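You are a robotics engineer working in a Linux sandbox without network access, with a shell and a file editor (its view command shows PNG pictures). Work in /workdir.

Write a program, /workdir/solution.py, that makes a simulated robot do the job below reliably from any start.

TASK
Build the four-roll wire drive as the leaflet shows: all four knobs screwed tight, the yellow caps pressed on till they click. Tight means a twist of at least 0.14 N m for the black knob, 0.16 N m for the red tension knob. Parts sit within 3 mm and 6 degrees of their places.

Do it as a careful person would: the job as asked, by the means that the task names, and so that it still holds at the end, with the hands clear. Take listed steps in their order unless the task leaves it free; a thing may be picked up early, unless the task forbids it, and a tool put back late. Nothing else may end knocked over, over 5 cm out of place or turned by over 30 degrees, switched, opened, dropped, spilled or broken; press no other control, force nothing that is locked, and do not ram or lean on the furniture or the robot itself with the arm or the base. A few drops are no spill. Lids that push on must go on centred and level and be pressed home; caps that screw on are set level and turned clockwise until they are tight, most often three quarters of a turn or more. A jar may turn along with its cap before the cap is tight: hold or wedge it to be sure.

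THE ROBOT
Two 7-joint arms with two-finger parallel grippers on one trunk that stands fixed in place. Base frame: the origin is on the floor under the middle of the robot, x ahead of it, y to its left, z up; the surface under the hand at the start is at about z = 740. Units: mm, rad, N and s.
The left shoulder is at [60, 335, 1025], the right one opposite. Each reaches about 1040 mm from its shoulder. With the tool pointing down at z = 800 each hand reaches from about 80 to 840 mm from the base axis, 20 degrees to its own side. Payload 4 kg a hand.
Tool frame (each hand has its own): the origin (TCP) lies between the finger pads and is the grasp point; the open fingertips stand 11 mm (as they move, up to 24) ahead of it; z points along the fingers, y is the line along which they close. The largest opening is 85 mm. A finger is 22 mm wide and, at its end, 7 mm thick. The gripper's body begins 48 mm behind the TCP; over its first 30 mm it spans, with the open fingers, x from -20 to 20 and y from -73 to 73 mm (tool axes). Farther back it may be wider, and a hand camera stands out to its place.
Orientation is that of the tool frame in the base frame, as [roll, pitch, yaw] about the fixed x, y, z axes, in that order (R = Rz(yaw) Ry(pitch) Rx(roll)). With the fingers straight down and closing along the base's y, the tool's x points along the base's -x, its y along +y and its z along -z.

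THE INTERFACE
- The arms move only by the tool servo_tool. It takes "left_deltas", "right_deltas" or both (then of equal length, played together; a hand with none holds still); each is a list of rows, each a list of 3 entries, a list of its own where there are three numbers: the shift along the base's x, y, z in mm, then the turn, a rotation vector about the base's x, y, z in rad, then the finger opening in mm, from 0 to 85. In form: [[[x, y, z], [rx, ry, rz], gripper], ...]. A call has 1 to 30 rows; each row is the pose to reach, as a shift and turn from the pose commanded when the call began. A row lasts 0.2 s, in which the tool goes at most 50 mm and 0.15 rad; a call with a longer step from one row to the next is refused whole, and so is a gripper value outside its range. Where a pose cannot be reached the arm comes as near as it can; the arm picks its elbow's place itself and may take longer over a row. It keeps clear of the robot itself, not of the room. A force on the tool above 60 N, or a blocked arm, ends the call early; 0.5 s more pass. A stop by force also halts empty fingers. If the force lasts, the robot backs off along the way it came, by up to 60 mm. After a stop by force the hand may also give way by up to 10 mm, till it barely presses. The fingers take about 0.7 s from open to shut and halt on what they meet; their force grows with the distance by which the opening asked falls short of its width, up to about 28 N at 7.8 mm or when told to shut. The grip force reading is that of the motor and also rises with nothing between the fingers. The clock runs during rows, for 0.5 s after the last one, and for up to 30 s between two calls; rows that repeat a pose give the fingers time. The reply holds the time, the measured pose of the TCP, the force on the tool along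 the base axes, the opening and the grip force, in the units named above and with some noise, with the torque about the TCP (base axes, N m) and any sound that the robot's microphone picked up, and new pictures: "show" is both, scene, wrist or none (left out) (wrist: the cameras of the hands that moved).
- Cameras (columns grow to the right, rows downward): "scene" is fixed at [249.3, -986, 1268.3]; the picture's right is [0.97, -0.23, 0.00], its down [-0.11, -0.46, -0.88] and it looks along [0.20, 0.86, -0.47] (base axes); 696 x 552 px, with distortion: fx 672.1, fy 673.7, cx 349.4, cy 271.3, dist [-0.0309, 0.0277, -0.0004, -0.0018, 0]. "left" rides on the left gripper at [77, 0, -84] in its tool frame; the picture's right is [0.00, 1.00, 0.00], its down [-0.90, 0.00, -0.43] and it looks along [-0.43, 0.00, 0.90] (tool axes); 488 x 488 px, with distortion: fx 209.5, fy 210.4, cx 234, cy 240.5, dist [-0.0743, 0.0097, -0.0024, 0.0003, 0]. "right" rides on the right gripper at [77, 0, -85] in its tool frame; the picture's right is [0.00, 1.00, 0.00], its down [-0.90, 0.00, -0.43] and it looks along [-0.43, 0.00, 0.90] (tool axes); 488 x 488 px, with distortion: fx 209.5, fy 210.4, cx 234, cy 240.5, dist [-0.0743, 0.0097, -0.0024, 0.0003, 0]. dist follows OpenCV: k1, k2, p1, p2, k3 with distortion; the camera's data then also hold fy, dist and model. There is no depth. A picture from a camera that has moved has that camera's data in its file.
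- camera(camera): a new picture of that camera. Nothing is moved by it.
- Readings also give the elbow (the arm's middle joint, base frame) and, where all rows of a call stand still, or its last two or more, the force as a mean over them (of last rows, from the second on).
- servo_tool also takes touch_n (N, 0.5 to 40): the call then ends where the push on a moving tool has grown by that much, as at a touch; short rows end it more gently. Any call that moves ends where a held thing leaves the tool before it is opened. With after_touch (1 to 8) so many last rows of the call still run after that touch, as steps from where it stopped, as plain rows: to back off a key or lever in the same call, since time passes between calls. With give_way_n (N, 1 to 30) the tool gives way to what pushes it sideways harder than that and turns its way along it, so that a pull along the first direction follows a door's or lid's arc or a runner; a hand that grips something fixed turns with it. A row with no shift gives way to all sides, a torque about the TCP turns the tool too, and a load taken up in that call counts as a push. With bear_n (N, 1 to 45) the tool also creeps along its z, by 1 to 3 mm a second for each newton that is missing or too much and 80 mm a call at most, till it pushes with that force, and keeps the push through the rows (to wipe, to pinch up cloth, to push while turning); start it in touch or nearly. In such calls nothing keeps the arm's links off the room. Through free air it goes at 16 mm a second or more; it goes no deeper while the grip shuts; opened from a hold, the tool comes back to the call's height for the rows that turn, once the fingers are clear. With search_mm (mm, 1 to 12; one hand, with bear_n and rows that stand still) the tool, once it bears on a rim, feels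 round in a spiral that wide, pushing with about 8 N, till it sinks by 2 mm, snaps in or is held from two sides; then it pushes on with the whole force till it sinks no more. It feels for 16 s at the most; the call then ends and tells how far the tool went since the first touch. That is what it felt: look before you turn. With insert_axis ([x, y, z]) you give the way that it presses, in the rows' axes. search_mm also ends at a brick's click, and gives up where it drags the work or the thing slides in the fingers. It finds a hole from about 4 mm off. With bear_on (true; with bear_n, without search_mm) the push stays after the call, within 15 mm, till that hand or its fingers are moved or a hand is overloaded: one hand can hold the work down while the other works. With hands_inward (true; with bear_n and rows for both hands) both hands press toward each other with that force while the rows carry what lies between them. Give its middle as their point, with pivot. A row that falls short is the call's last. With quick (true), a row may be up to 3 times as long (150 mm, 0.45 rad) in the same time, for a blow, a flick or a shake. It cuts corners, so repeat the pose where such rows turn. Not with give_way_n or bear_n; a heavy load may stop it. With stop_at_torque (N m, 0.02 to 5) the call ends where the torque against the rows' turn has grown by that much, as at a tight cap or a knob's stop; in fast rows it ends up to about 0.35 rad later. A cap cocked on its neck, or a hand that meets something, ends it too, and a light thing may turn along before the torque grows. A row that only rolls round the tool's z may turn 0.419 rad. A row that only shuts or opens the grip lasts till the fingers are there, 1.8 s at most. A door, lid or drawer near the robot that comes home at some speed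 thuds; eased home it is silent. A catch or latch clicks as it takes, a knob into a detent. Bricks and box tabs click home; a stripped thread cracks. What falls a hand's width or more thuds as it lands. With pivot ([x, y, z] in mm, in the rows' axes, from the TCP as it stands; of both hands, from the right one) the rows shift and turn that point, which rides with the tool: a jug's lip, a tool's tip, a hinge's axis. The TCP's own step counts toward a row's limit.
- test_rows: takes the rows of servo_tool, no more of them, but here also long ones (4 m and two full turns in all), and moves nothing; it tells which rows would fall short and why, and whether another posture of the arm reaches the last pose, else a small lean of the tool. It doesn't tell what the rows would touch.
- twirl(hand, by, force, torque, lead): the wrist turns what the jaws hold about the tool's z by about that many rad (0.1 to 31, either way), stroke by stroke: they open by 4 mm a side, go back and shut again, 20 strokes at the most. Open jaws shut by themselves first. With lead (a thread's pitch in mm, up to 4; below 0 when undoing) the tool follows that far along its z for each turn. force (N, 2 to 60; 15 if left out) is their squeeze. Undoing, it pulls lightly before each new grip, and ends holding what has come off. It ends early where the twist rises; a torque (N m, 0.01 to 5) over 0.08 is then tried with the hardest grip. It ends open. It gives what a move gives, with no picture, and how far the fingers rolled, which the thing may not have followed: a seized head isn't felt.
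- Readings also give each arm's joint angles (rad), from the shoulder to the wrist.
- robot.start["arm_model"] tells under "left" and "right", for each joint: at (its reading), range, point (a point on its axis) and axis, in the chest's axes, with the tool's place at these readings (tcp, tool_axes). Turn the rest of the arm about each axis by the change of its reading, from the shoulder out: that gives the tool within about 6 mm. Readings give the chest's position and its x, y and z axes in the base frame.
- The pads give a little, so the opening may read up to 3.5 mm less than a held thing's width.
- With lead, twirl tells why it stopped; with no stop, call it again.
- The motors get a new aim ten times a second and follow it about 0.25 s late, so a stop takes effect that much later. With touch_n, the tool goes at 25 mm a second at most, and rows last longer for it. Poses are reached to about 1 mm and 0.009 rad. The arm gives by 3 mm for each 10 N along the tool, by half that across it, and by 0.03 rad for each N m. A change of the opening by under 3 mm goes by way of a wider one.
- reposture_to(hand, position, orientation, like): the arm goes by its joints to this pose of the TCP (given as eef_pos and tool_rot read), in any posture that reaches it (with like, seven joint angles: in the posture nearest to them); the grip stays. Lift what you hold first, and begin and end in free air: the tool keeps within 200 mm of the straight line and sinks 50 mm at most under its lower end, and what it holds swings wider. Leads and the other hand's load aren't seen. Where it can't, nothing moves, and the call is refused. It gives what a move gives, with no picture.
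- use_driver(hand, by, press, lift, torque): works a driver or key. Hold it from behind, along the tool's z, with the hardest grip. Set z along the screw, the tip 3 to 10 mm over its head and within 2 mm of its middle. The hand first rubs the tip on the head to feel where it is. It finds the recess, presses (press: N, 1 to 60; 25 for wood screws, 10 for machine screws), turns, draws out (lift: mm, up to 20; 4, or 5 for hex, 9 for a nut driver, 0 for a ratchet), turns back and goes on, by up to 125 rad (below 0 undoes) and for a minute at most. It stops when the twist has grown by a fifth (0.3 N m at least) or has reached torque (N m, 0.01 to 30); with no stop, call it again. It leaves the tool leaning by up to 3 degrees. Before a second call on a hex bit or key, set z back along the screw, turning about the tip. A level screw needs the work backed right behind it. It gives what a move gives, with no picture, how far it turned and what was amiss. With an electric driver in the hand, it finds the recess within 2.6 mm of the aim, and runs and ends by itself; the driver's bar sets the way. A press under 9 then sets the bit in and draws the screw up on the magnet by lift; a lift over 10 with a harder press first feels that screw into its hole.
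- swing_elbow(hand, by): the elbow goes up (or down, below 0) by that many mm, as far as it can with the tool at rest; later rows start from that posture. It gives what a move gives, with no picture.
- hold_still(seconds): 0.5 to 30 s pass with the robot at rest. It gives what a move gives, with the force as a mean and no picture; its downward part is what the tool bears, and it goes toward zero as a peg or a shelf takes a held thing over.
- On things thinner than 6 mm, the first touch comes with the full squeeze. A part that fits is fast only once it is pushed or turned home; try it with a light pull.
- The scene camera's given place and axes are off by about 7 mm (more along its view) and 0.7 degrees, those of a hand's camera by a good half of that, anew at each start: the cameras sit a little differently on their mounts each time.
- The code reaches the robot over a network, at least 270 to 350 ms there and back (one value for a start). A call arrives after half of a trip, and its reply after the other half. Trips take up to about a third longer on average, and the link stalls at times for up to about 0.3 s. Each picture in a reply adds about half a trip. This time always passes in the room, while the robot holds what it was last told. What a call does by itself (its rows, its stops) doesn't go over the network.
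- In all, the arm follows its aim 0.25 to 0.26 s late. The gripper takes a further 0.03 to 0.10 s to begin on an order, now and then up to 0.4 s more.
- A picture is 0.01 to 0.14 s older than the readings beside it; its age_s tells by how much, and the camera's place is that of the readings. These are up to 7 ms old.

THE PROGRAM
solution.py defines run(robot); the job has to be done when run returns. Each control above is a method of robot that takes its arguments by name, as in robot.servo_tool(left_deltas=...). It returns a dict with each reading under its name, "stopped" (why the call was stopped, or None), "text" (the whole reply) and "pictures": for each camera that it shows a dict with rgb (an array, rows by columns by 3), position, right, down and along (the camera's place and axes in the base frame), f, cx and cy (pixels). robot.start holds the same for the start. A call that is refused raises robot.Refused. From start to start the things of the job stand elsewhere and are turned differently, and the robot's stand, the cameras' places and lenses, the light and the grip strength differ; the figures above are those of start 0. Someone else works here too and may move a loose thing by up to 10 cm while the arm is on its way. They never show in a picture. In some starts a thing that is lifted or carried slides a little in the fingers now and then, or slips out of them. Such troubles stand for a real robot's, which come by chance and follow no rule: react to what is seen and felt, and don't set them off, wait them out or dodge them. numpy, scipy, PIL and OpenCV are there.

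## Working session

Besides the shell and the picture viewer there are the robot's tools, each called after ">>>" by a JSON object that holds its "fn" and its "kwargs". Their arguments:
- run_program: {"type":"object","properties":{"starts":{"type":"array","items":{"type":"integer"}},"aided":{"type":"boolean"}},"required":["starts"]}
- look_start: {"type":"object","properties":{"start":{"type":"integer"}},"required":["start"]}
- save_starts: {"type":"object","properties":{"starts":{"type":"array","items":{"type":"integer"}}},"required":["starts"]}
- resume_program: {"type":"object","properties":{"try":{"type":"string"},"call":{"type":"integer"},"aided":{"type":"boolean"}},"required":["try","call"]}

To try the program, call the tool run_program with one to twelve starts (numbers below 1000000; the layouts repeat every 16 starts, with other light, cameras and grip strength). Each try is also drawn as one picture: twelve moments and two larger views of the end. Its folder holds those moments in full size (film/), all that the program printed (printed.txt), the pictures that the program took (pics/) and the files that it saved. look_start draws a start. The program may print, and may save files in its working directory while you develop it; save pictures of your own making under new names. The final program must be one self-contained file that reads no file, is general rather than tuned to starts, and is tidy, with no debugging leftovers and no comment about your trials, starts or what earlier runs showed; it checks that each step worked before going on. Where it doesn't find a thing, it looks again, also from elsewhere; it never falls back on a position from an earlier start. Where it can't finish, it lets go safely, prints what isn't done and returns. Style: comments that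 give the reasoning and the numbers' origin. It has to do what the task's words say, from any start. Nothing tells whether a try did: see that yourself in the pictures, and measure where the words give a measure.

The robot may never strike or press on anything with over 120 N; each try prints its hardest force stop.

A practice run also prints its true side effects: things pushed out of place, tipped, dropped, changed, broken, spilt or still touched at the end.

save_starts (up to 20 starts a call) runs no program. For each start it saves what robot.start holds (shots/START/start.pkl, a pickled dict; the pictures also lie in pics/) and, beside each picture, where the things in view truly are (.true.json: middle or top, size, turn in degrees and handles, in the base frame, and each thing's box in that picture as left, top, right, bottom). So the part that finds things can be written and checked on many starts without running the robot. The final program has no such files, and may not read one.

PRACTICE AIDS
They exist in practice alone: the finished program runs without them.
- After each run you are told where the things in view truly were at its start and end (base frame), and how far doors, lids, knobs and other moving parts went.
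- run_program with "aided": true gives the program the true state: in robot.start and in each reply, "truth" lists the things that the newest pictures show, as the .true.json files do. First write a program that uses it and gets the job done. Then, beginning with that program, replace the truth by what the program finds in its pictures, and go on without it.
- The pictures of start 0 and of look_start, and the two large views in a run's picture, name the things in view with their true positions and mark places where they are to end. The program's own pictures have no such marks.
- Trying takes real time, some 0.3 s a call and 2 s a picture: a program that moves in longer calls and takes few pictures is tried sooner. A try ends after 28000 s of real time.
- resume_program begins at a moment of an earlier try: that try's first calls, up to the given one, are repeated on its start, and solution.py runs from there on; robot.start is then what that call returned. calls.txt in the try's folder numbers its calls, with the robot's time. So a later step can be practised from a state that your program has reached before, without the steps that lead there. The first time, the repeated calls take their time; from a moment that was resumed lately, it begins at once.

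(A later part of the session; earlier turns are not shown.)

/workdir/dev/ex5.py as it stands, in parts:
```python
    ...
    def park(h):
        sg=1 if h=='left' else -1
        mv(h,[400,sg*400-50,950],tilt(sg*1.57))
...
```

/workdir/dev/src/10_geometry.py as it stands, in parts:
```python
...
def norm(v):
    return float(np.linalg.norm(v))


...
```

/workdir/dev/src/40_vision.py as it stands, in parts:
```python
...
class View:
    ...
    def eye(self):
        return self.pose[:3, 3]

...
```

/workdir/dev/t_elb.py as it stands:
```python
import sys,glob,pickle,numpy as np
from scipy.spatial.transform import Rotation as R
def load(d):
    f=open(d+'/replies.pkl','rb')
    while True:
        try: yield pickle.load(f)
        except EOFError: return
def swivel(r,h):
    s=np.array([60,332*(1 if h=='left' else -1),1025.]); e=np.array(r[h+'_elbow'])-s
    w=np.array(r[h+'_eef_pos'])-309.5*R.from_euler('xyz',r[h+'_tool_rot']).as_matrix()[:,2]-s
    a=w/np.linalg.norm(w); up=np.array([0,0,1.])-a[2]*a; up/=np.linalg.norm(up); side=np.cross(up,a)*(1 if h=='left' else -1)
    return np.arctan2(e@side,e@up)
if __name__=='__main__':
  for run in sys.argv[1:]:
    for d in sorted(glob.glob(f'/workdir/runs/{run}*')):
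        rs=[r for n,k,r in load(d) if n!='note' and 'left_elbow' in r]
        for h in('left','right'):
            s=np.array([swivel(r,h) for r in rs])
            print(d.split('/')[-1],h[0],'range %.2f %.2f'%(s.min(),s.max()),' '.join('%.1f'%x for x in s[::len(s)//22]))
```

```bash
cd /workdir/dev
cat > t_ik.py <<'E'
from t_elb import *
M=pickle.load(open('/workdir/shots/0/start.pkl','rb'))['arm_model']
def rod(a,t):
    K=np.array([[0,-a[2],a[1]],[a[2],0,-a[0]],[-a[1],a[0],0]]); return np.eye(3)+np.sin(t)*K+(1-np.cos(t))*K@K
MM={h:{k:np.array(v,float) for k,v in M[h].items()} for h in('left','right')}
def fk(h,q):
    m=MM[h]; Rm=np.eye(3); t=np.array([0,0,1025.]); P=[];A=[]
    for i in range(7):
        p,a=m['point'][i],m['axis'][i]/np.linalg.norm(m['axis'][i]); P.append(Rm@p+t);A.append(Rm@a)
        r=rod(a,q[i]-m['at'][i]); t=t+Rm@(p-r@p); Rm=Rm@r
    x=Rm@m['tcp']+t; P=np.array(P);A=np.array(A)
    return x,Rm@m['tool_axes'].T,np.vstack([np.cross(A,x-P).T/1000,A.T]),P[3]
def ik(h,q,p,rot):
    lo,hi=MM[h]['range'].T
    for _ in range(12):
        x,r,J,_e=fk(h,q); e=np.r_[(p-x)/1000,R.from_matrix(rot@r.T).as_rotvec()]
        if np.abs(e).max()<2e-4: break
        free=np.ones(7)
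        for _ in range(3):
            Jf=J*free; d=Jf.T@np.linalg.solve(Jf@Jf.T+1e-4*np.eye(6),e)
            bad=((q>=hi-1e-6)&(d>0))|((q<=lo+1e-6)&(d<0))
            if not bad.any(): break
            free[bad]=0
        q=np.clip(q+d*min(1,.1/np.abs(d).max()),lo,hi)
    return q,np.abs(e).max()
def calls(d,h):
    prev=None
    for name,k,r in load('/workdir/runs/'+d):
        if name=='note' or h+'_eef_pos' not in r: continue
        if prev is None: yield None,r
        elif h+'_deltas' in k:
            p0=np.array(prev[h+'_eef_pos']); r0=R.from_euler('xyz',prev[h+'_tool_rot']).as_matrix()
            yield [(p0+s,R.from_rotvec(v).as_matrix()@r0) for s,v,g in k[h+'_deltas']],r
        prev=r
if __name__=='__main__':
    d,h=sys.argv[1:3]
    for i,(path,r) in enumerate(calls(d,h)):
        if path:
            for p,rot in path: q,e=ik(h,q,p,rot)
            if len(path)>9: print(i,len(path),np.round(q,2),np.round(q-r[h+'_joint angles'],2)[[0,2]])
        q=np.array(r[h+'_joint angles'])
        if i>int(sys.argv[3]): break
E
python3 t_ik.py 016_start2027 left 90; sed -n 1,216p src/60_bench.py; python3 - <<'E'
import pickle,glob,numpy as np
for f in sorted(glob.glob('/workdir/shots/*/start.pkl'),key=lambda f:int(f.split('/')[-2])):
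    s=pickle.load(open(f,'rb')); print(f.split('/')[-2],*[(np.round(s[h+'_eef_pos']).astype(int).tolist(),np.round(s[h+'_joint angles'][:3],1).tolist()) for h in('left','right')]) if int(f.split('/')[-2])<16 else 0
E
```

```text
2 15 [ 0.05  0.62 -0.37  1.79 -0.44  0.64  1.57] [ 0.   -0.01]
3 18 [ 1.04  0.22  0.18  1.86 -0.04  1.07 -0.84] [0.02 0.02]
7 14 [ 0.72  0.47 -0.01  2.19  0.19  0.74 -0.41] [-0.02 -0.04]
10 15 [ 0.46  1.08 -0.01  1.01  0.04  1.57  0.04] [0.01 0.01]
13 11 [ 0.37  0.67 -0.12  1.69  0.11  0.79  0.25] [0. 0.]
17 11 [ 0.59  0.81 -0.33  1.27  0.26  1.1   0.63] [-0.  0.]
19 12 [ 0.59  0.86 -0.32  1.33  0.28  0.99  0.61] [-0.  0.]
21 21 [-0.6   0.12  0.38  1.9  -0.05  1.13  1.  ] [-0.01 -0.  ]
22 30 [ 0.32  0.3  -0.38  1.97  0.53  0.68  1.55] [ 0.   -0.01]
24 17 [-0.06  0.65 -0.55  1.79 -0.25  0.6   1.41] [0.   0.01]
25 20 [ 0.82  0.33  0.07  1.7  -0.02  1.12 -0.74] [0.02 0.02]
26 10 [ 0.53  0.79  0.1   0.89 -0.07  1.47 -0.45] [0.   0.01]
27 10 [ 0.16  0.6   0.1   1.24 -0.06  1.3  -0.06] [-0.01 -0.02]
28 10 [ 0.28  0.07  0.09  2.03 -0.01  1.04 -0.18] [0.01 0.01]
29 16 [-0.35  0.13  0.66  1.91 -0.09  1.13  1.05] [0.01 0.02]
30 26 [ 0.5   0.28 -0.15  1.97  0.42  0.65  1.66] [-0.02 -0.03]
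31 17 [ 0.07  0.61 -0.34  1.79 -0.47  0.65  1.59] [-0. -0.]
32 20 [ 0.94  0.23  0.24  1.84 -0.06  1.08 -0.68] [0.03 0.03]
33 10 [ 0.58  0.68  0.26  1.13 -0.17  1.36 -0.34] [-0.01 -0.01]
34 10 [ 0.22  0.54  0.3   1.38 -0.16  1.25  0.09] [0.01 0.02]
35 10 [ 0.34 -0.01  0.27  2.12 -0.    1.03 -0.07] [0.02 0.02]
36 18 [-0.23  0.15  0.82  1.9  -0.12  1.15  1.09] [-0.03 -0.03]
37 26 [0.66 0.27 0.05 1.99 0.33 0.62 1.75] [0.   0.01]
38 17 [ 0.18  0.59 -0.19  1.8  -0.61  0.68  1.71] [-0.01 -0.01]
39 20 [ 1.15  0.19  0.34  1.9  -0.07  1.07 -0.77] [0.03 0.04]
40 10 [ 0.72  0.61  0.37  1.27 -0.22  1.31 -0.35] [-0.01 -0.02]
41 10 [ 0.37  0.45  0.44  1.54 -0.2   1.19  0.11] [0. 0.]
42 10 [ 0.58 -0.12  0.38  2.21  0.05  1.05 -0.22] [0.02 0.01]
43 19 [ 0.03  0.19  1.15  1.91 -0.19  1.15  1.19] [0.05 0.07]
44 22 [ 0.29  1.29  0.56  0.45 -0.56  1.87  0.47] [-0.    0.02]
48 17 [ 0.97  0.79  0.4   1.29 -0.31  1.12  1.03] [-0.02 -0.04]
49 16 [ 0.3   1.31  0.53  0.48 -0.55  1.82  0.68] [0.01 0.04]
52 26 [0.86 0.27 0.3  1.99 0.19 0.61 1.88] [-0.04 -0.04]
53 17 [ 0.37  0.57  0.09  1.81 -0.8   0.77  1.87] [-0.   -0.01]
54 20 [ 1.48  0.29  0.69  1.82 -0.21  1.11 -0.72] [-0.01 -0.02]
55 10 [ 0.92  0.71  0.68  1.17 -0.43  1.4  -0.29] [0.01 0.03]
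56 10 [ 0.62  0.5   0.7   1.54 -0.33  1.22  0.13] [-0.01 -0.02]
57 10 [ 1.08 -0.11  0.67  2.19  0.08  1.04 -0.45] [0.04 0.04]
58 18 [ 0.33  1.29  0.64  0.44 -0.63  1.88 -0.59] [0.   0.01]
62 18 [ 1.21  0.92  0.93  1.3  -0.73  1.28 -1.84] [-0.01 -0.03]
66 21 [ 0.1   0.24  1.26  1.91 -0.24  1.17  1.26] [0.14 0.21]
67 26 [0.82 0.27 0.23 1.99 0.24 0.61 1.83] [0.01 0.  ]
68 17 [ 0.3   0.57 -0.    1.81 -0.74  0.75  1.82] [-0. -0.]
69 20 [ 1.33  0.38  0.63  1.69 -0.24  1.15 -0.63] [-0.   -0.01]
70 10 [ 0.81  0.81  0.59  0.94 -0.42  1.49 -0.33] [0.01 0.02]
71 10 [ 0.54  0.59  0.61  1.35 -0.34  1.3   0.09] [-0.01 -0.01]
72 10 [ 0.97  0.03  0.65  2.08 -0.02  1.04 -0.3 ] [0.04 0.04]
73 17 [ 0.15  0.26  1.34  1.92 -0.27  1.18  1.3 ] [-0.97 -0.51]
74 20 [ 2.94 -0.7   2.52  1.81  0.55  0.81 -1.47] [0.06 0.11]
77 13 [ 3.05 -1.23  1.59  1.44  1.26  1.53 -1.5 ] [-0.01 -0.04]
79 11 [ 2.63 -1.3   1.66  1.85  1.32  1.41 -2.1 ] [-0.   -0.06]
82 30 [ 2.87 -1.15  1.25  2.01  1.4   1.74  0.81] [ 0.02 -0.04]
84 17 [ 2.7  -1.47  1.3   1.83  1.33  1.31  0.13] [-0. -0.]
85 20 [ 3.03 -0.83  1.56  1.73  0.83  1.47 -1.59] [0. 0.]
86 10 [ 3.05 -1.12  1.57  1.09  1.17  1.74 -1.1 ] [-0.01 -0.13]
87 11 [ 2.63 -1.07  1.55  1.28  1.09  1.72 -0.82] [ 0.02 -0.1 ]
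88 10 [ 2.19 -0.78  1.27  2.06  0.75  1.41 -1.18] [-0.    0.01]
89 14 [ 2.65 -1.03  1.85  1.84  1.09  1.19 -1.44] [0.   0.01]
# ---------------------------------------------------------------- the bench

CELL = 2    # of the maps, which lie in the plate's frame
GRID = np.stack(np.meshgrid(np.arange(-320, 440, CELL), np.arange(-640, 680, CELL),
                            indexing="ij"), -1)
PLATE_BODY = block(PLATE_SIZE[0] + 4, PLATE_SIZE[1] + 4, -BOARD_DROP, 0, "blue", spacing=200)
LEAFLET_SLOPE = 1.75    # pictures from two sides show it leaning back by 30 degrees
LEAFLET_HEIGHT = 290
CLUTTER_HEIGHT = 80     # taken for all else that is larger than a part
TOO_LARGE = np.array([(60, 60), (20, 200)])     # rectangles that no part fills


def bounding_box(points):
    """Middle, (length, width) and direction of the smallest rectangle round the points."""
    middle, size, degrees = cv2.minAreaRect(np.float32(points))
    yaw = np.radians(degrees) + QUARTER * (size[0] < size[1])
    return np.array(middle), np.sort(size)[::-1], yaw


def largest(mask):
    """The largest connected piece of a mask."""
    labels, _ = ndimage.label(mask)
    return labels == 1 + np.bincount(labels.ravel(), minlength=2)[1:].argmax()


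def spanned(mask):
    """The upright rectangle that a mask fills, gaps and stray cells aside."""
    lines = []
    for axis in (1, 0):
        counts = mask.sum(axis)
        lines.append(largest(counts > 0.15 * counts.max()))
    return np.outer(*lines)


def joined(seed, mask):
    """All of a mask that hangs together with the seed."""
    return ndimage.binary_propagation(seed, mask=mask)


def cells(points):
    """The indices into a map for points in the plate's frame."""
    index = np.round((np.asarray(points)[..., :2] - GRID[0, 0]) / CELL).astype(int)
    return tuple(np.moveaxis(np.clip(index, 0, np.array(GRID.shape[:2]) - 1), -1, 0))


def find_plate(views):
    """The plate's rough pose from its blue top, or None if no view shows all of it."""
    z = BENCH_Z + BENCH_DROP
    found = []
    for view in views:
        r, g, b = cv2.split(cv2.GaussianBlur(np.float32(view.picture["rgb"]), (0, 0), 1) + 4)
        blue = largest((b > 1.28 * r) & (b > 1.05 * g) & (b > 50) & (view.clear > 0))
        if blue.any():
            pixels = np.argwhere(blue)[:, ::-1]
            middle, size, yaw = bounding_box(view.on_level(pixels, z)[:, :2])
            found.append((norm(size[::-1] - PLATE_SIZE), middle, wrap(yaw + QUARTER, np.pi)))
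    misfit, middle, yaw = min(found, key=first, default=(np.inf, 0, 0))
    return pose_of((*middle, z), turn(EZ * yaw)) if misfit < 25 else None


def learn_colours(hand, plate, views):
    """Balances a camera on the plate, and adds the colours that depend on the light.

    Strong light bleaches the board and the tops of the light parts, till they look alike.
    """
    def colours(xs, ys, z):
        points = apply(plate, lattice(xs, ys, (z,)))
        return np.vstack([sample(view.picture["rgb"], pixels)[view.sees(pixels)]
                          for view in views for pixels in [view.project(points)]])

    wood = colours(np.r_[-170:120:10], np.r_[-350:-170:10, 190:370:10], -BOARD_DROP)
    gain = BLUE / np.median(colours(np.r_[-50:50:10], np.r_[-110:110:10], 0), 0)
    hand.gain = gain * 157 / np.median(wood[:, 1] * gain[1])    # the palette's brightness for it
    wood = traits(wood * hand.gain).T
    richness = wood @ (0.5, 1, 0)       # 0.27 or more where it is not bleached
    for share, spread in ((1, (0.03, 0.025, 0.2)), (0.3, (0.02, 0.016, 0.15))):
        mean = np.median(wood[richness <= np.quantile(richness, share)], 0)
        doubt = np.clip(1 - mean @ (0.5, 1, 0) / 0.27, 0, 0.5)
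        hand.palette.append((mean, spread, dict(wood=1, bench=1, white=doubt, steel=doubt,
                                                brass=doubt, yellow=doubt)))
    pixels = np.vstack([view.picture["rgb"][::2, ::2].reshape(-1, 3) for view in views])
    brightest = pixels[pixels[:, 2] >= np.quantile(pixels[:, 2], 0.99)]
    glare = np.median(traits(brightest * hand.gain), 1)
    hand.palette.append((glare, (0.02, 0.018, 0.2), dict(white=1, steel=1, pin=0.6, brass=0.9)))


def calibrate(hands, plate, views):
    """Sets each camera's colours and mount, and gives the plate's exact pose."""
    for hand in hands:
        learn_colours(hand, plate, [view for view in views if view.hand is hand])
    near = [view for view in views if abs(view.eye[1] - plate[1, 3]) < 350]
    for solids, reaches in ((PLATE[:1], (14, 10, 7)), (PLATE, (5, 3, 2, 2))):
        plate = fit(solids, plate, near, (20, 20, 20, 0, 0, 0.1), reaches, hands=hands)
    return moved(plate, EZ * 0.4)       # its rounded edge makes it look that much lower


class Bench:
    """The plate's pose, maps of the heights round it, and the parts."""

    def __init__(self, plate, views):
        self.plate, self.to_plate = plate, inverse(plate)
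        self.screens = [(PLATE_BODY, plate)]
        self.loose, self.fitted = [], []
        looks, seen = self.from_above(views)
        on_plate = np.all(np.abs(GRID) <= np.array(PLATE_SIZE) / 2, -1)
        board = spanned(on_plate | (looks["wood"] > 0.5))
        self.corners = GRID[board].min(0) - CELL / 2, GRID[board].max(0) + CELL / 2
        self.ground = np.select([on_plate, board], [0.0, -BOARD_DROP], -BENCH_DROP)
        self.fixed = self.ground.copy()
        self.stamp(self.fixed, PLATE, plate)
        top = np.maximum.accumulate(spanned(looks["bench"] > 0.5))  # its far edge is out of sight
        top = ndimage.binary_erosion(top, iterations=2)
        self.add_obstacles(top & seen & (looks["green"] < 0.5) & (self.beyond(GRID).max(2) > 6))
        self.open = top & ~ndimage.binary_dilation(on_plate | (self.fixed > self.ground))

    def from_above(self, views):
        """Maps of each surface just over the board, and of where they are known.

        Every part on the board or on the bench cuts that level, so all views
        agree on its foot there, while its top smears out. Steep views count most.
        """
        local = np.dstack([GRID, np.full(GRID.shape[:2], 2 - BOARD_DROP)])
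        points = apply(self.plate, local)
        total, weights = 0, 1e-6
        for view in views:
            pixels = view.project(points)
            steep = unit(view.eye - points)[..., 2]
            seen = view.sees(pixels) & (steep > 0.55)
            seen[seen] = PLATE_BODY.entry(apply(self.to_plate, view.eye), local[seen]) > 1
            weight = np.float32(seen * steep ** 4)
            total = total + weight * [sample(layer, pixels) for layer in view.layers]
            weights = weights + weight
        return dict(zip(SURFACES, total / (255 * weights))), weights > 0.4

    def add_obstacles(self, covered):
        """Enters all that is larger than a part: the leaflet behind the plate, and clutter."""
        wide = np.any([ndimage.maximum_filter(ndimage.minimum_filter(covered, size), size)
                       for size in TOO_LARGE // CELL], 0)
        whole = joined(wide, ndimage.binary_opening(covered, iterations=3))
        leaflet = joined(largest(wide & (np.abs(GRID[..., 1]) < 150)), whole)
        clutter = joined(whole & ~leaflet, ndimage.binary_opening(covered))
        self.fixed[ndimage.binary_dilation(clutter, iterations=3)] = CLUTTER_HEIGHT - BENCH_DROP
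        if not leaflet.any():
            return
        # Medians find the line of its foot even where a part lies against it.
        columns = np.flatnonzero(leaflet.any(0))
        x, y = GRID[leaflet.argmax(0)[columns], columns].T
        step = len(columns) // 4
        slope = np.median((x[step:] - x[:-step]) / (y[step:] - y[:-step]))
        behind = (GRID @ (1, -slope) - np.median(x - slope * y)) / np.hypot(1, slope)
        sideways = GRID @ unit((slope, 1))
        foot = sideways[leaflet & (behind > 4) & (behind < 20)]
        under = np.maximum(foot.min() - sideways, sideways - foot.max()) < 4 + 0.1 * behind
        sheet = np.minimum(2 - BOARD_DROP + LEAFLET_SLOPE * behind, LEAFLET_HEIGHT - BENCH_DROP)
        self.fixed[under] = np.maximum(self.fixed, sheet)[under]
        self.foot = slope, np.median(x - slope * y), foot.min(), foot.max()  # DEV

    def stamp(self, heights, solids, pose):
        """Raises a map to the top of a shape."""
        for solid in solids:
            corners = apply(self.to_plate @ pose, solid.corners)
            outline = cv2.convexHull(np.int32(np.transpose(cells(corners)[::-1])))
            left, top, width, height = cv2.boundingRect(outline)
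            window = heights[top:top + height, left:left + width]
            canvas = np.zeros(window.shape, np.uint8)
            inside = cv2.fillConvexPoly(canvas, outline - (left, top), 1) > 0
            window[inside] = np.maximum(window[inside], corners[:, 2].max())

    def heights(self, parts):
        """A map of all that is fixed, and of these parts."""
        heights = self.fixed.copy()
        for part in parts:
            self.stamp(heights, part.kind.solids, part.pose)
        return heights

    def beyond(self, points):
        """How far points in the plate's frame lie beyond each of the board's four edges."""
        low, high = self.corners
        return np.concatenate([points[..., :2] - high, low - points[..., :2]], -1)

    def backdrop(self, view, pixels):
        """Which pixels look at the open bench, and not at the floor, the plate or the leaflet."""
        hits = view.on_level(pixels, self.plate[2, 3] - BENCH_DROP)
        return self.open[cells(apply(self.to_plate, hits))]

    def best_views(self, views, point, count):
        """The nearest views that show a point."""
        def shows(view):
            near = point + lattice((-8, 8), (-8, 8), (0,))
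            entries = PLATE_BODY.entry(apply(self.to_plate, view.eye), apply(self.to_plate, near))
            return view.sees(view.project(near)).all() and entries.min() >= 1
        return sorted(filter(shows, views), key=lambda view: norm(view.eye - point))[:count]

    def works(self, aside=None):
        """The (solid, pose) pairs of all that belongs on the plate by now, one part aside."""
        return [(solid, self.plate) for solid in PLATE[1:]] + [
            (solid, part.pose) for part in self.fitted if part is not aside
            for solid in part.kind.solids if solid.colour != "hole"]

    def is_stray(self, part):
        """Whether a loose part lies on the plate, or leans on it."""
        return apply(part.pose, part.kind.points)[:, 2].max() > self.plate[2, 3]

    def missing(self):
        """The kinds of which fewer parts are known than the kit has."""
        return [kind for kind in KINDS
                if sum(part.kind is kind for part in self.fitted + self.loose) < len(kind.seats)]

    def admit(self, new):
        """Adds a loose part. Of two in one place, or more than the kit has, the worst goes."""
        parts, self.loose = self.loose + [new], []
        for part in sorted(parts, key=lambda part: -part.merit):
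            if part.kind in self.missing() and not any(map(part.overlaps, self.loose)):
                self.loose.append(part)


0 ([429, 166, 1065], [-0.0, 0.3, -0.6]) ([434, -151, 1106], [0.0, 0.3, -0.6])
1 ([539, 68, 1079], [0.3, 0.6, -0.4]) ([462, -350, 1072], [0.8, 0.4, 1.3])
2 ([422, 182, 1098], [-0.0, 0.2, -0.5]) ([490, -235, 1068], [-0.5, 0.6, -1.2])
3 ([448, 103, 1038], [0.2, 0.4, -0.5]) ([446, -311, 1084], [-0.8, 0.6, -1.5])
4 ([490, 234, 1054], [-0.3, 0.4, -0.7]) ([432, -157, 1052], [-0.1, 0.3, -0.7])
5 ([530, 283, 1020], [-0.6, 0.7, -1.3]) ([508, -193, 1041], [-0.2, 0.5, -0.8])
6 ([436, 144, 1060], [0.1, 0.3, -0.5]) ([486, -244, 1039], [-0.5, 0.5, -1.1])
7 ([423, 180, 1063], [-0.4, 0.4, -1.1]) ([425, -175, 1066], [-0.2, 0.3, -0.8])
8 ([451, 87, 1032], [0.2, 0.4, -0.5]) ([445, -312, 1105], [-0.8, 0.5, -1.4])
9 ([468, 275, 1104], [-0.6, 0.5, -1.2]) ([437, -142, 1055], [-0.0, 0.3, -0.7])
10 ([484, 248, 1067], [-0.1, 0.3, -0.4]) ([431, -160, 1061], [-0.1, 0.3, -0.8])
11 ([446, 110, 1058], [0.1, 0.4, -0.6]) ([452, -302, 1030], [-0.8, 0.6, -1.4])
12 ([531, 276, 1035], [-0.5, 0.7, -1.3]) ([512, -181, 1029], [-0.1, 0.5, -0.8])
13 ([440, 132, 1123], [0.2, 0.3, -0.4]) ([421, -185, 1116], [-0.2, 0.3, -0.8])
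14 ([467, 278, 1063], [-0.7, 0.5, -1.3]) ([454, -74, 1068], [0.4, 0.4, -0.3])
15 ([526, 136, 1020], [0.0, 0.6, -0.6]) ([460, -289, 1075], [-0.7, 0.6, -1.4])
```

```bash
cd /workdir/dev; cat > t_ik2.py <<'E'
from t_ik import *
import os
def tool(hd): return rod([0,0,1],hd)@np.diag([1.,-1,-1])
if not os.path.exists('paths.pkl'):
    D={}
    for d in sorted(glob.glob('/workdir/runs/01[0456]*')):
        d=d.split('/')[-1]
        for h in('left','right'):
            D[d,h]=[(p,{k:r[k] for k in r if k.startswith(h)}) for p,r in calls(d,h)]
    pickle.dump(D,open('paths.pkl','wb'))
D=pickle.load(open('paths.pkl','rb'))
def roll_of(h,p,rot):
    s=1 if h=='left' else -1
    w=p-309.5*rot[:,2]-[60,332*s,1025]; reach=np.linalg.norm(w); b=np.arctan2(w[1],w[0])
    pitch=np.arccos(w[2]/reach)+np.arccos(np.clip((314.3**2+reach**2-420.8**2)/(2*314.3*reach),-1,1))
    r=(rod([0,0,1],b)@rod([0,1,0],pitch)).T@rot
    return b,np.arctan2(r[2,1],r[2,0])
def line(h,a,b):
    E=[]
    for p,rot in(a,b):
        be,ro=roll_of(h,p,rot); ax=np.cross([0,0,-1],rot[:,2]); n=np.linalg.norm(ax); lv=ax/max(n,1e-9)*np.arctan2(n,-rot[2,2]); u=R.from_rotvec(lv).as_matrix().T@rot
        y=np.arctan2(u[1,0],u[0,0]); E.append(np.r_[p,lv,be+ro+(y-be-ro+np.pi)%(2*np.pi)-np.pi])
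    n=int(max(np.linalg.norm(E[1][:3]-E[0][:3])/45,np.abs(E[1][3:]-E[0][3:]).sum()/.2))+2
    return [(e[:3],R.from_rotvec(e[3:6]).as_matrix()@tool(e[6])) for e in np.linspace(*E,n)]
def sw(h,q):
    x,r,J,e=fk(h,q); return swivel({h+'_elbow':e,h+'_eef_pos':x,h+'_tool_rot':R.from_matrix(r).as_euler('xyz')},h)
thr,px,py,hd=map(float,sys.argv[1:5]); tot=0;fl=0;sh=0;S=[];moves=0
for (d,h),C in D.items():
    s=1 if h=='left' else -1; park=(np.array([px,py*s,1000]),tool(hd*s)); be=np.arctan2(py-332,px-60)
    q0,_=ik(h,np.array([-be,.4,0,1.6,0,1.14,be-hd]),*park); q0,_=ik(h,q0,*park)
    q=np.array(C[0][1][h+'_joint angles']); prev=C[0][1]; parked=False
    for path,r in C[1:]:
        topark=abs(path[-1][0][0]-260)<5 and abs(abs(path[-1][0][1])-600)<5
        far=np.linalg.norm(path[-1][0][:2]-path[0][0][:2])>40
        intour=prev is not C[0][1] and not parked and prev[h+'_finger_gap']>84
        if far and not topark and not intour and prev[h+'_finger_force']<3:
            moves+=1
            if abs(q[2])>thr: q=q0.copy(); parked=True; tot+=1
        if topark or parked: path=line(h,fk(h,q)[:2],park if topark else path[-1])
        parked=topark
        for p,rot in (path if far or len(path)>11 else path[-1:]): q,e=ik(h,q,p,rot)
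        S.append(sw(h,q)); fl+=abs(q[0])>2.2; sh+=e>.004; prev=r
S=np.array(S); print(sys.argv[1:],q0.round(2),'repost',tot,'of',moves,'flipped',fl,'short',sh,'swivel',np.quantile(S,[0,.01,.05,.5,.95,.99,1]).round(2))
E
time python3 t_ik2.py 9 260 600 0; (python3 t_ik2.py 1 260 600 0; python3 t_ik2.py 9 400 640 0;  python3 t_ik2.py 1 400 640 .4) & python3 t_ik2.py 1 400 640 0; python3 t_ik2.py .7 400 640 0;  python3 t_ik2.py 1 400 640 -.4; wait
```

```text
['9', '260', '600', '0'] [-0.94  0.12 -0.01  1.89  0.    1.13  0.94] repost 0 of 800 flipped 2230 short 1437 swivel [-3.12 -2.57 -1.29  0.03  1.34  2.11  3.14]
['1', '400', '640', '0'] [-0.74  0.4   0.    1.51 -0.    1.24  0.74] repost 71 of 800 flipped 156 short 508 swivel [-3.13 -2.34 -0.65  0.08  0.79  1.93  3.13]
['1', '260', '600', '0'] [-0.94  0.12 -0.01  1.89  0.    1.13  0.94] repost 99 of 800 flipped 224 short 534 swivel [-3.13 -2.31 -0.62  0.09  0.91  2.06  3.14]
['.7', '400', '640', '0'] [-0.74  0.4   0.    1.51 -0.    1.24  0.74] repost 125 of 800 flipped 141 short 507 swivel [-3.13 -2.34 -0.58  0.08  0.74  1.91  3.13]
['9', '400', '640', '0'] [-0.74  0.4   0.    1.51 -0.    1.24  0.74] repost 0 of 800 flipped 1607 short 1264 swivel [-3.13 -2.63 -1.29  0.03  1.03  2.02  3.13]
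['1', '400', '640', '-.4'] [-0.74  0.4   0.    1.51 -0.    1.24  1.14] repost 69 of 800 flipped 148 short 508 swivel [-3.14 -2.34 -0.68  0.06  0.76  1.86  3.13]
['1', '400', '640', '.4'] [-0.74  0.4   0.    1.51 -0.    1.24  0.34] repost 72 of 800 flipped 203 short 503 swivel [-3.13 -2.37 -0.6   0.1   0.82  1.81  3.13]/workdir/dev/t_ik.py:24: RuntimeWarning: divide by zero encountered in scalar divide
  q=np.clip(q+d*min(1,.1/np.abs(d).max()),lo,hi)

real	2m9.353s
user	1m57.997s
sys	0m1.763s
/workdir/dev/t_ik.py:24: RuntimeWarning: divide by zero encountered in scalar divide
  q=np.clip(q+d*min(1,.1/np.abs(d).max()),lo,hi)
/workdir/dev/t_ik.py:24: RuntimeWarning: divide by zero encountered in scalar divide
  q=np.clip(q+d*min(1,.1/np.abs(d).max()),lo,hi)
/workdir/dev/t_ik.py:24: RuntimeWarning: divide by zero encountered in scalar divide
  q=np.clip(q+d*min(1,.1/np.abs(d).max()),lo,hi)
/workdir/dev/t_ik.py:24: RuntimeWarning: divide by zero encountered in scalar divide
  q=np.clip(q+d*min(1,.1/np.abs(d).max()),lo,hi)
```

```bash
cd /workdir/dev; sed -i 's/for p,rot in (path if far or len(path)>11 else path\[-1:\]): q,e=ik(h,q,p,rot)/for p,rot in (path if far or np.abs(path[0][1]-path[len(path)\/\/2][1]).max()>.1 else path[-1:]): q,e=ik(h,q,p,rot)\n        if "-v" in sys.argv and (abs(q[0])>2.2 or e>.004 or abs(sw(h,q))>1.5): print(d,h,len(path),np.round(r[h+"_eef_pos"]),q.round(1),np.round(r[h+"_joint angles"],1),round(e,3),round(sw(h,q),1))/' t_ik2.py; (python3 t_ik2.py 1 260 600 0; python3 t_ik2.py 9 260 600 0; python3 t_ik2.py 9 400 640 0 ) 2>/dev/null & python3 t_ik2.py 1 400 640 0 -v 2>/dev/null >o1.txt; wait; head -40 o1.txt; tail -1 o1.txt
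```

```text
['1', '260', '600', '0'] [-0.94  0.12 -0.01  1.89  0.    1.13  0.94] repost 98 of 800 flipped 299 short 592 swivel [-3.13 -2.3  -0.61  0.08  0.9   2.13  3.14]
['9', '260', '600', '0'] [-0.94  0.12 -0.01  1.89  0.    1.13  0.94] repost 0 of 800 flipped 2234 short 1459 swivel [-3.12 -2.82 -1.34  0.03  1.35  2.14  3.14]
['9', '400', '640', '0'] [-0.74  0.4   0.    1.51 -0.    1.24  0.74] repost 0 of 800 flipped 1611 short 1286 swivel [-3.13 -2.86 -1.37  0.03  1.04  2.05  3.13]
010_start17 left 2 [565.  -6. 864.] [ 0.5  0.9 -0.2  1.1  0.1  1.2  1.2] [ 0.5  0.9 -0.1  1.1  0.1  1.2 -0.4] 1.679 0.2
010_start17 left 1 [565.  -6. 865.] [ 0.7  0.9  0.2  1.1 -0.1  1.2 -0. ] [ 0.5  0.9 -0.1  1.1  0.1  1.2 -0.4] 0.313 -0.1
010_start17 right 2 [525. -64. 858.] [ 1.1  0.9  1.   1.5 -0.8  1.2 -3.1] [ 0.5  0.7 -0.   1.5  0.   1.   0.6] 2.04 -0.8
010_start17 right 1 [525. -64. 858.] [ 1.2  1.5  2.   1.5 -1.6  2.  -3.1] [ 0.5  0.7 -0.   1.5  0.   1.   0.6] 1.699 -1.9
010_start17 right 1 [525. -64. 858.] [ 1.1  1.6  2.1  1.9 -1.4  2.  -3.1] [ 0.5  0.7 -0.   1.5 -0.   1.   0.6] 1.388 -2.0
010_start17 right 1 [525. -64. 858.] [ 0.7  1.5  2.6  2.5 -0.6  2.  -3.1] [ 0.5  0.7  0.   1.5 -0.   1.   0.6] 0.268 -2.3
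010_start17 right 1 [525. -64. 858.] [ 0.7  1.5  2.7  2.5 -0.5  2.  -3.1] [ 0.5  0.7  0.   1.5 -0.   1.   0.5] 0.275 -2.3
010_start17 right 1 [525. -64. 858.] [ 0.7  1.4  2.7  2.5 -0.5  2.  -3.1] [ 0.5  0.7  0.   1.5 -0.   1.   0.5] 0.284 -2.4
010_start17 right 6 [525. -66. 897.] [ 0.7  1.4  2.8  2.5 -0.4  2.  -3.1] [ 0.5  0.7  0.   1.4 -0.   1.1  0.5] 0.29 -2.4
010_start17 right 2 [ 524. -155.  858.] [ 1.   0.9  1.1  1.6 -0.9  1.2 -3.1] [ 0.4  0.6  0.   1.6 -0.   0.9  0.7] 1.899 -0.8
010_start17 right 1 [ 524. -155.  858.] [ 1.   1.6  2.1  1.9 -1.4  2.  -3.1] [ 0.4  0.6  0.   1.6 -0.   0.9  0.7] 1.433 -2.0
010_start17 right 1 [ 524. -155.  858.] [ 0.6  1.5  2.6  2.5 -0.6  2.  -3.1] [ 0.4  0.6  0.   1.6 -0.   0.9  0.6] 0.26 -2.2
010_start17 right 1 [ 524. -155.  858.] [ 0.6  1.5  2.6  2.5 -0.6  2.  -3.1] [ 0.4  0.6  0.   1.6 -0.   0.9  0.6] 0.267 -2.3
010_start17 right 1 [ 524. -155.  858.] [ 0.5  1.5  2.7  2.5 -0.5  2.  -3.1] [ 0.4  0.6  0.   1.6 -0.   0.9  0.6] 0.273 -2.3
010_start17 right 1 [ 524. -155.  858.] [ 0.5  1.5  2.7  2.5 -0.5  2.  -3.1] [ 0.4  0.6  0.1  1.6 -0.   0.9  0.5] 0.28 -2.4
010_start17 right 1 [ 524. -155.  858.] [ 0.5  1.4  2.8  2.5 -0.4  2.  -3.1] [ 0.4  0.6  0.1  1.6 -0.1  0.9  0.5] 0.288 -2.4
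010_start17 right 1 [ 524. -155.  858.] [ 0.5  1.4  2.8  2.5 -0.4  2.  -3.1] [ 0.4  0.6  0.1  1.6 -0.1  0.9  0.4] 0.296 -2.5
010_start17 right 6 [ 526. -154.  897.] [ 0.5  1.4  2.9  2.5 -0.3  2.  -3.1] [ 0.4  0.6  0.1  1.6 -0.1  1.   0.4] 0.3 -2.5
010_start17 right 10 [ 261. -599. 1000.] [-0.4  1.3  2.7  2.4 -0.5  2.  -3.1] [-0.4  0.1  0.6  1.9 -0.1  1.1  1. ] 0.25 -2.2
010_start17 right 2 [ 565. -213.  866.] [ 0.4  0.7  0.3  1.5 -0.2  1.  -1. ] [ 0.3  0.7  0.1  1.5 -0.1  1.   0.3] 1.561 -0.2
010_start17 right 1 [ 565. -214.  866.] [ 0.2  0.7 -0.1  1.5  0.1  1.   0.2] [ 0.3  0.7  0.1  1.5 -0.1  1.   0.3] 0.127 0.1
010_start18 right 14 [ 675. -108. 1051.] [ 0.5  1.2  1.6  0.4 -1.4  1.9 -0.1] [ 0.3  1.1 -0.1  0.1  0.1  2.  -0.3] 0.0 -1.5
010_start18 right 17 [ 712. -262. 1052.] [ 0.4  1.2  2.2  0.  -2.2  2.  -1.5] [ 0.1  1.1  1.4  0.  -1.3  2.1 -1.3] 0.001 -2.8
010_start18 right 17 [ 687. -138. 1052.] [ 0.6  1.2  1.7  0.4 -1.6  2.  -1.3] [ 0.3  1.1  1.2  0.  -1.2  2.  -1.5] 0.0 -1.7
010_start18 right 14 [ 676. -112. 1054.] [ 0.5  1.2  1.7  0.4 -1.6  2.  -0.1] [ 0.4  1.1  0.8  0.1 -0.8  2.  -0.3] 0.0 -1.7
010_start18 right 17 [ 477. -367.  976.] [ 0.7  1.1  2.   1.7 -1.   1.8 -0. ] [ 0.8  0.6  1.4  1.7 -0.6  1.3 -0.4] 0.0 -1.5
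010_start18 right 17 [ 716. -245. 1050.] [ 0.4  1.2  2.2  0.  -2.2  2.  -1.5] [ 0.2  1.1  1.6  0.  -1.6  2.  -1.3] 0.002 -2.8
010_start18 right 14 [ 476. -118.  978.] [ 1.2  1.1  1.9  1.6 -1.1  1.8 -0.7] [ 1.2  0.8  1.4  1.6 -0.8  1.5 -1. ] 0.0 -1.5
010_start18 right 17 [ 688. -128. 1050.] [ 0.6  1.2  1.8  0.4 -1.7  2.  -1.3] [ 0.3  1.1  1.2  0.  -1.2  2.  -1.5] 0.0 -1.8
010_start18 right 17 [ 714. -274. 1053.] [ 0.4  1.2  2.2  0.  -2.2  2.  -1.5] [ 0.1  1.1  1.4  0.  -1.3  2.  -1.3] 0.001 -2.8
010_start18 right 17 [ 688. -123. 1049.] [ 0.6  1.2  1.9  0.4 -1.7  2.  -1.3] [ 0.4  1.1  1.4  0.  -1.4  2.  -1.5] 0.0 -1.8
010_start19 left 2 [ 525. -115.  858.] [ 0.7  1.  -0.   0.9  0.   1.3  1.3] [ 0.7  1.  -0.1  0.9  0.1  1.3 -0.4] 1.772 0.1
010_start19 left 1 [ 524. -114.  858.] [ 0.9  1.   0.2  0.9 -0.2  1.3  0.1] [ 0.7  1.  -0.1  0.9  0.1  1.2 -0.4] 0.442 -0.2
010_start19 left 2 [566. -56. 866.] [ 0.7  0.9  0.2  1.  -0.2  1.2  1.4] [ 0.6  0.9 -0.2  1.   0.2  1.2 -0.2] 1.547 -0.1
010_start19 left 1 [566. -56. 866.] [ 0.8  1.   0.5  1.  -0.4  1.3  0.2] [ 0.6  0.9 -0.2  1.   0.2  1.2 -0.2] 0.22 -0.4
010_start19 right 2 [ 525. -205.  858.] [ 1.   1.   1.3  1.7 -1.   1.3 -3.1] [ 0.3  0.6  0.   1.7 -0.   0.9  0.7] 1.811 -1.0
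010_start19 right 1 [ 524. -205.  858.] [ 0.8  1.5  2.1  2.1 -1.3  2.  -3.1] [ 0.3  0.6  0.   1.7 -0.   0.9  0.7] 1.156 -2.0
010_start19 right 1 [ 524. -205.  858.] [ 0.5  1.5  2.6  2.5 -0.6  2.  -3.1] [ 0.3  0.6  0.1  1.7 -0.   0.9  0.6] 0.27 -2.3
010_start19 right 1 [ 524. -205.  858.] [ 0.4  1.5  2.7  2.5 -0.5  2.  -3.1] [ 0.3  0.6  0.1  1.7 -0.1  0.9  0.6] 0.277 -2.3
010_start19 right 1 [ 524. -205.  858.] [ 0.4  1.4  2.7  2.5 -0.5  2.  -3.1] [ 0.3  0.6  0.1  1.7 -0.1  0.9  0.5] 0.285 -2.4
['1', '400', '640', '0', '-v'] [-0.74  0.4   0.    1.51 -0.    1.24  0.74] repost 71 of 800 flipped 231 short 566 swivel [-3.13 -2.34 -0.64  0.08  0.79  1.95  3.13]
```

```bash
cd /workdir/dev; sed -i 's/^        topark=abs/        if d.startswith("010"): break\n        rr=R.from_euler("xyz",r[h+"_tool_rot"]).as_matrix()\n        if np.abs(rr-path[-1][1]).max()>.1: path=path[:1+np.argmin([np.abs(rr-x[1]).max() for x in path])]\n        topark=abs/' t_ik2.py; (python3 t_ik2.py 1 260 600 0; python3 t_ik2.py 9 260 600 0; python3 t_ik2.py 9 400 640 0 ) 2>/dev/null & python3 t_ik2.py 1 400 640 0 -v 2>/dev/null >o1.txt; python3 t_ik2.py .7 400 640 0 2>/dev/null; wait; head -40 o1.txt; tail -1 o1.txt
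```

```text
['1', '260', '600', '0'] [-0.94  0.12 -0.01  1.89  0.    1.13  0.94] repost 54 of 634 flipped 145 short 0 swivel [-1.93 -0.95 -0.46  0.07  0.71  0.97  1.62]
['.7', '400', '640', '0'] [-0.74  0.4   0.    1.51 -0.    1.24  0.74] repost 77 of 634 flipped 107 short 1 swivel [-1.93 -0.89 -0.41  0.09  0.66  0.91  1.38]
['9', '260', '600', '0'] [-0.94  0.12 -0.01  1.89  0.    1.13  0.94] repost 0 of 634 flipped 1140 short 226 swivel [-1.53 -1.32 -0.92  0.07  1.34  1.77  2.24]
['9', '400', '640', '0'] [-0.74  0.4   0.    1.51 -0.    1.24  0.74] repost 0 of 634 flipped 473 short 42 swivel [-1.98 -1.33 -0.81  0.07  1.    1.42  2.24]
014_start1015 left 10 [476. 445. 975.] [-2.7 -0.7 -1.7  1.6 -0.7  1.4  1. ] [-2.7 -0.7 -1.8  1.6 -0.7  1.4  0.9] 0.0 -0.9
014_start1015 left 11 [236. 166. 976.] [-1.5 -1.1 -0.8  2.2 -0.8  1.9  0.8] [-1.1 -0.6 -1.1  2.2 -0.6  1.3  0.2] 0.0 -1.7
014_start1015 left 10 [476. 165. 976.] [-2.1 -1.1 -1.2  1.6 -1.1  1.9  0.7] [-2.1 -0.7 -1.8  1.6 -0.7  1.4  0.3] 0.0 -1.6
014_start1015 left 10 [477. 398. 976.] [-2.5 -1.  -1.3  1.7 -1.   1.7  1.2] [-2.6 -0.6 -1.9  1.7 -0.6  1.3  0.8] 0.0 -1.4
014_start1015 left 10 [238. 396. 974.] [-2.3 -0.8 -0.9  2.3 -0.6  1.5  1.6] [-1.7 -0.4 -0.9  2.3 -0.3  1.2  1. ] 0.0 -1.3
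014_start1015 left 14 [256. 425. 977.] [-2.7 -1.1 -0.8  2.2 -0.7  1.8  0.8] [-2.2 -0.6 -1.   2.2 -0.5  1.3  0.2] 0.0 -1.7
014_start1015 left 10 [496. 424. 977.] [-2.7 -1.3 -1.1  1.6 -1.2  2.   0.1] [-2.6 -0.9 -1.6  1.6 -0.9  1.6 -0.2] 0.0 -1.8
014_start1015 left 11 [495. 175. 976.] [-2.2 -1.3 -1.1  1.5 -1.2  2.  -0.5] [-2.1 -0.7 -1.9  1.5 -0.7  1.4 -0.9] 0.0 -1.8
014_start1015 left 10 [256. 175. 978.] [-1.7 -1.2 -0.7  2.1 -0.8  2.  -0.2] [-1.  -0.4 -1.3  2.1 -0.4  1.2 -1.2] 0.0 -1.9
014_start1015 left 10 [520. 381. 974.] [-2.5 -1.  -1.5  1.5 -1.   1.7  1. ] [-2.7 -0.6 -2.1  1.5 -0.5  1.3  0.6] 0.0 -1.2
014_start1015 left 14 [300. 410. 975.] [-2.5 -1.  -0.9  2.1 -0.8  1.8  0.5] [-2.3  0.  -2.   2.1  0.   1.  -0.8] 0.0 -1.6
014_start1015 left 10 [540. 411. 974.] [-2.7 -1.2 -1.2  1.4 -1.2  2.  -0.1] [-2.8 -0.6 -2.2  1.4 -0.5  1.3 -0.5] 0.0 -1.7
014_start1015 left 11 [540. 160. 976.] [-2.2 -1.3 -1.1  1.4 -1.3  2.  -0.6] [-2.3 -0.7 -2.2  1.4 -0.5  1.4 -1.1] 0.0 -1.8
014_start1015 left 10 [300. 161. 978.] [-1.8 -1.2 -0.8  2.  -0.9  2.  -0.3] [-1.5 -0.2 -1.9  2.  -0.2  1.1 -1.5] 0.0 -1.9
014_start1015 left 10 [548. 192. 974.] [-2.2 -1.  -1.5  1.4 -1.1  1.7  0.5] [-2.4 -0.7 -2.3  1.4 -0.5  1.4  0.2] 0.0 -1.3
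014_start1015 left 10 [549. 420. 974.] [-2.7 -1.  -1.6  1.4 -1.   1.7  1. ] [-2.9 -0.6 -2.3  1.4 -0.5  1.3  0.6] 0.0 -1.2
014_start1015 left 10 [309. 421. 974.] [-2.3 -0.7 -1.2  2.1 -0.7  1.4  1.4] [-2.5 -0.  -2.   2.1 -0.   1.   0.5] 0.0 -1.1
014_start1015 left 14 [326. 449. 974.] [-2.6 -1.  -1.   2.  -0.8  1.7  0.5] [-2.5 -0.2 -1.9  2.  -0.2  1.1 -0.5] 0.0 -1.5
014_start1015 left 10 [567. 450. 973.] [-2.8 -1.2 -1.3  1.3 -1.3  1.9 -0.1] [-2.9 -0.7 -2.2  1.3 -0.6  1.4 -0.5] 0.0 -1.6
014_start1015 left 11 [568. 199. 976.] [-2.3 -1.2 -1.2  1.3 -1.3  2.  -0.6] [-2.4 -0.7 -2.1  1.3 -0.6  1.4 -1. ] 0.0 -1.7
014_start1015 left 10 [328. 198. 975.] [-1.9 -1.2 -0.9  2.  -0.9  2.  -0.2] [-1.6 -0.2 -1.8  2.  -0.3  1.1 -1.3] 0.0 -1.8
014_start1015 left 10 [520. 227. 975.] [-2.2 -1.  -1.5  1.5 -1.   1.7  0.6] [-2.4 -0.6 -2.1  1.5 -0.5  1.3  0.3] 0.0 -1.3
014_start1015 left 10 [520. 458. 973.] [-2.7 -0.9 -1.6  1.5 -0.9  1.6  1.1] [-2.9 -0.6 -2.2  1.5 -0.5  1.3  0.8] 0.0 -1.2
014_start1015 left 10 [280. 458. 977.] [-2.4 -0.6 -1.2  2.1 -0.6  1.4  1.5] [-2.4  0.  -1.9  2.1  0.   1.   0.5] 0.0 -1.0
014_start1015 left 14 [300. 487. 977.] [-2.7 -1.  -1.1  2.  -0.8  1.7  0.6] [-2.5 -0.2 -1.7  2.  -0.3  1.1 -0.2] 0.0 -1.4
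014_start1015 left 10 [540. 488. 976.] [-2.9 -1.1 -1.3  1.4 -1.2  1.9 -0. ] [-2.9 -0.7 -2.1  1.4 -0.6  1.4 -0.3] 0.0 -1.5
014_start1015 left 11 [541. 236. 975.] [-2.3 -1.2 -1.2  1.4 -1.2  2.  -0.4] [-2.4 -0.7 -2.   1.4 -0.6  1.4 -0.8] 0.0 -1.7
014_start1015 left 10 [300. 237. 977.] [-1.9 -1.1 -0.8  2.1 -0.8  1.9 -0. ] [-1.3 -0.3 -1.4  2.1 -0.3  1.1 -1.1] 0.0 -1.7
014_start1015 left 10 [476. 443. 977.] [-2.6 -0.8 -1.6  1.6 -0.8  1.5  1.1] [-0.9  0.5 -0.9  1.6  0.4  1.2 -0.1] 0.0 -1.1
014_start1015 left 10 [235. 443. 977.] [-2.3 -0.6 -1.   2.2 -0.5  1.3  1.5] [-1.5 -0.2 -0.8  2.2 -0.2  1.1  0.9] 0.0 -0.9
014_start1015 left 11 [236. 167. 975.] [-1.6 -1.2 -0.7  2.2 -0.7  2.   1. ] [-1.1 -0.6 -1.1  2.2 -0.6  1.3  0.2] 0.0 -2.0
014_start1015 left 10 [476. 168. 974.] [-2.1 -1.3 -1.1  1.6 -1.2  2.   0.7] [-2.1 -0.7 -1.8  1.6 -0.7  1.4  0.3] 0.0 -1.8
014_start1015 left 10 [475. 398. 975.] [-2.6 -1.1 -1.2  1.7 -1.1  1.9  1.3] [-2.6 -0.7 -1.8  1.7 -0.6  1.4  0.8] 0.0 -1.6
014_start1015 left 10 [236. 397. 976.] [-2.4 -0.9 -0.8  2.3 -0.6  1.6  1.8] [-1.7 -0.4 -0.9  2.3 -0.4  1.2  1. ] 0.0 -1.5
014_start1015 left 14 [255. 424. 976.] [-2.8 -1.2 -0.7  2.2 -0.7  1.9  1. ] [-2.2 -0.7 -1.   2.2 -0.6  1.4  0.3] 0.0 -1.9
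014_start1015 left 10 [495. 424. 976.] [-2.7 -1.3 -1.1  1.6 -1.2  2.   0.1] [-2.6 -0.9 -1.5  1.6 -0.9  1.6 -0.1] 0.0 -1.8
014_start1015 left 11 [496. 175. 976.] [-2.2 -1.3 -1.1  1.5 -1.2  2.  -0.5] [-2.1 -1.  -1.4  1.5 -1.   1.7 -0.7] 0.0 -1.8
014_start1015 left 10 [256. 176. 977.] [-1.7 -1.2 -0.7  2.1 -0.8  2.  -0.2] [-1.4 -1.  -1.   2.1 -0.7  1.7 -0.5] 0.0 -1.9
014_start1015 left 10 [520. 382. 976.] [-2.5 -1.  -1.5  1.5 -1.   1.7  1. ] [-2.5 -0.9 -1.6  1.5 -0.9  1.6  0.9] 0.0 -1.3
014_start1015 left 14 [299. 411. 976.] [-2.5 -1.  -0.9  2.1 -0.8  1.8  0.5] [-2.5 -1.  -1.   2.1 -0.8  1.7  0.5] 0.0 -1.6
['1', '400', '640', '0', '-v'] [-0.74  0.4   0.    1.51 -0.    1.24  0.74] repost 27 of 634 flipped 121 short 1 swivel [-1.98 -1.01 -0.48  0.09  0.75  1.01  1.67]
```

```bash
cd /workdir/dev; sed '/^thr,px/,$d' t_ik2.py > t_ik3.py; cat >> t_ik3.py <<'E'
cases=[(d,h,r) for (d,h),C in D.items() for p,r in C[::9] if abs(r[h+'_joint angles'][2])>1 and r[h+'_finger_force']<3]
print(len(cases))
for px,py in((260,600),(340,620),(400,640)):
    out=[]
    for d,h,r in cases:
        s=1 if h=='left' else -1; park=(np.array([px,py*s,1000]),tool(0)); be=np.arctan2(py-332,px-60)
        q0,_=ik(h,np.array([-be,.4,0,1.6,0,1.14,be]),*park); q0,_=ik(h,q0,*park)
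        q=np.array(r[h+'_joint angles'])
        for p,rot in line(h,fk(h,q)[:2],park): q,e=ik(h,q,p,rot)
        X=np.array([fk(h,x)[0]-park[0] for x in np.linspace(q,q0,15)]); out.append((np.linalg.norm(X,axis=1).max(),-X[:,2].min(),e))
    print(px,py,q0.round(2),np.quantile(out,[.5,.9,.97,1],axis=0).T.round(2))
E
python3 t_ik3.py 2>/dev/null
```

```text
212
260 600 [-0.94  0.12 -0.01  1.89  0.    1.13  0.94] [[ 30.44 156.69 180.54 180.62]
 [  3.72  24.23  47.66  63.04]
 [  0.     0.     0.     0.  ]]
340 620 [-0.81  0.27 -0.    1.69  0.    1.18  0.81] [[2.4500e+01 2.0701e+02 2.3876e+02 2.3885e+02]
 [5.3400e+00 2.1400e+01 3.9790e+01 5.8390e+01]
 [0.0000e+00 2.0000e-02 2.0000e-02 2.0000e-02]]
400 640 [-0.74  0.4   0.    1.51 -0.    1.24  0.74] [[2.6900e+01 2.6753e+02 2.9604e+02 3.0006e+02]
 [5.4200e+00 2.2360e+01 3.8560e+01 5.9730e+01]
 [0.0000e+00 3.0000e-02 4.0000e-02 8.0000e-02]]
```

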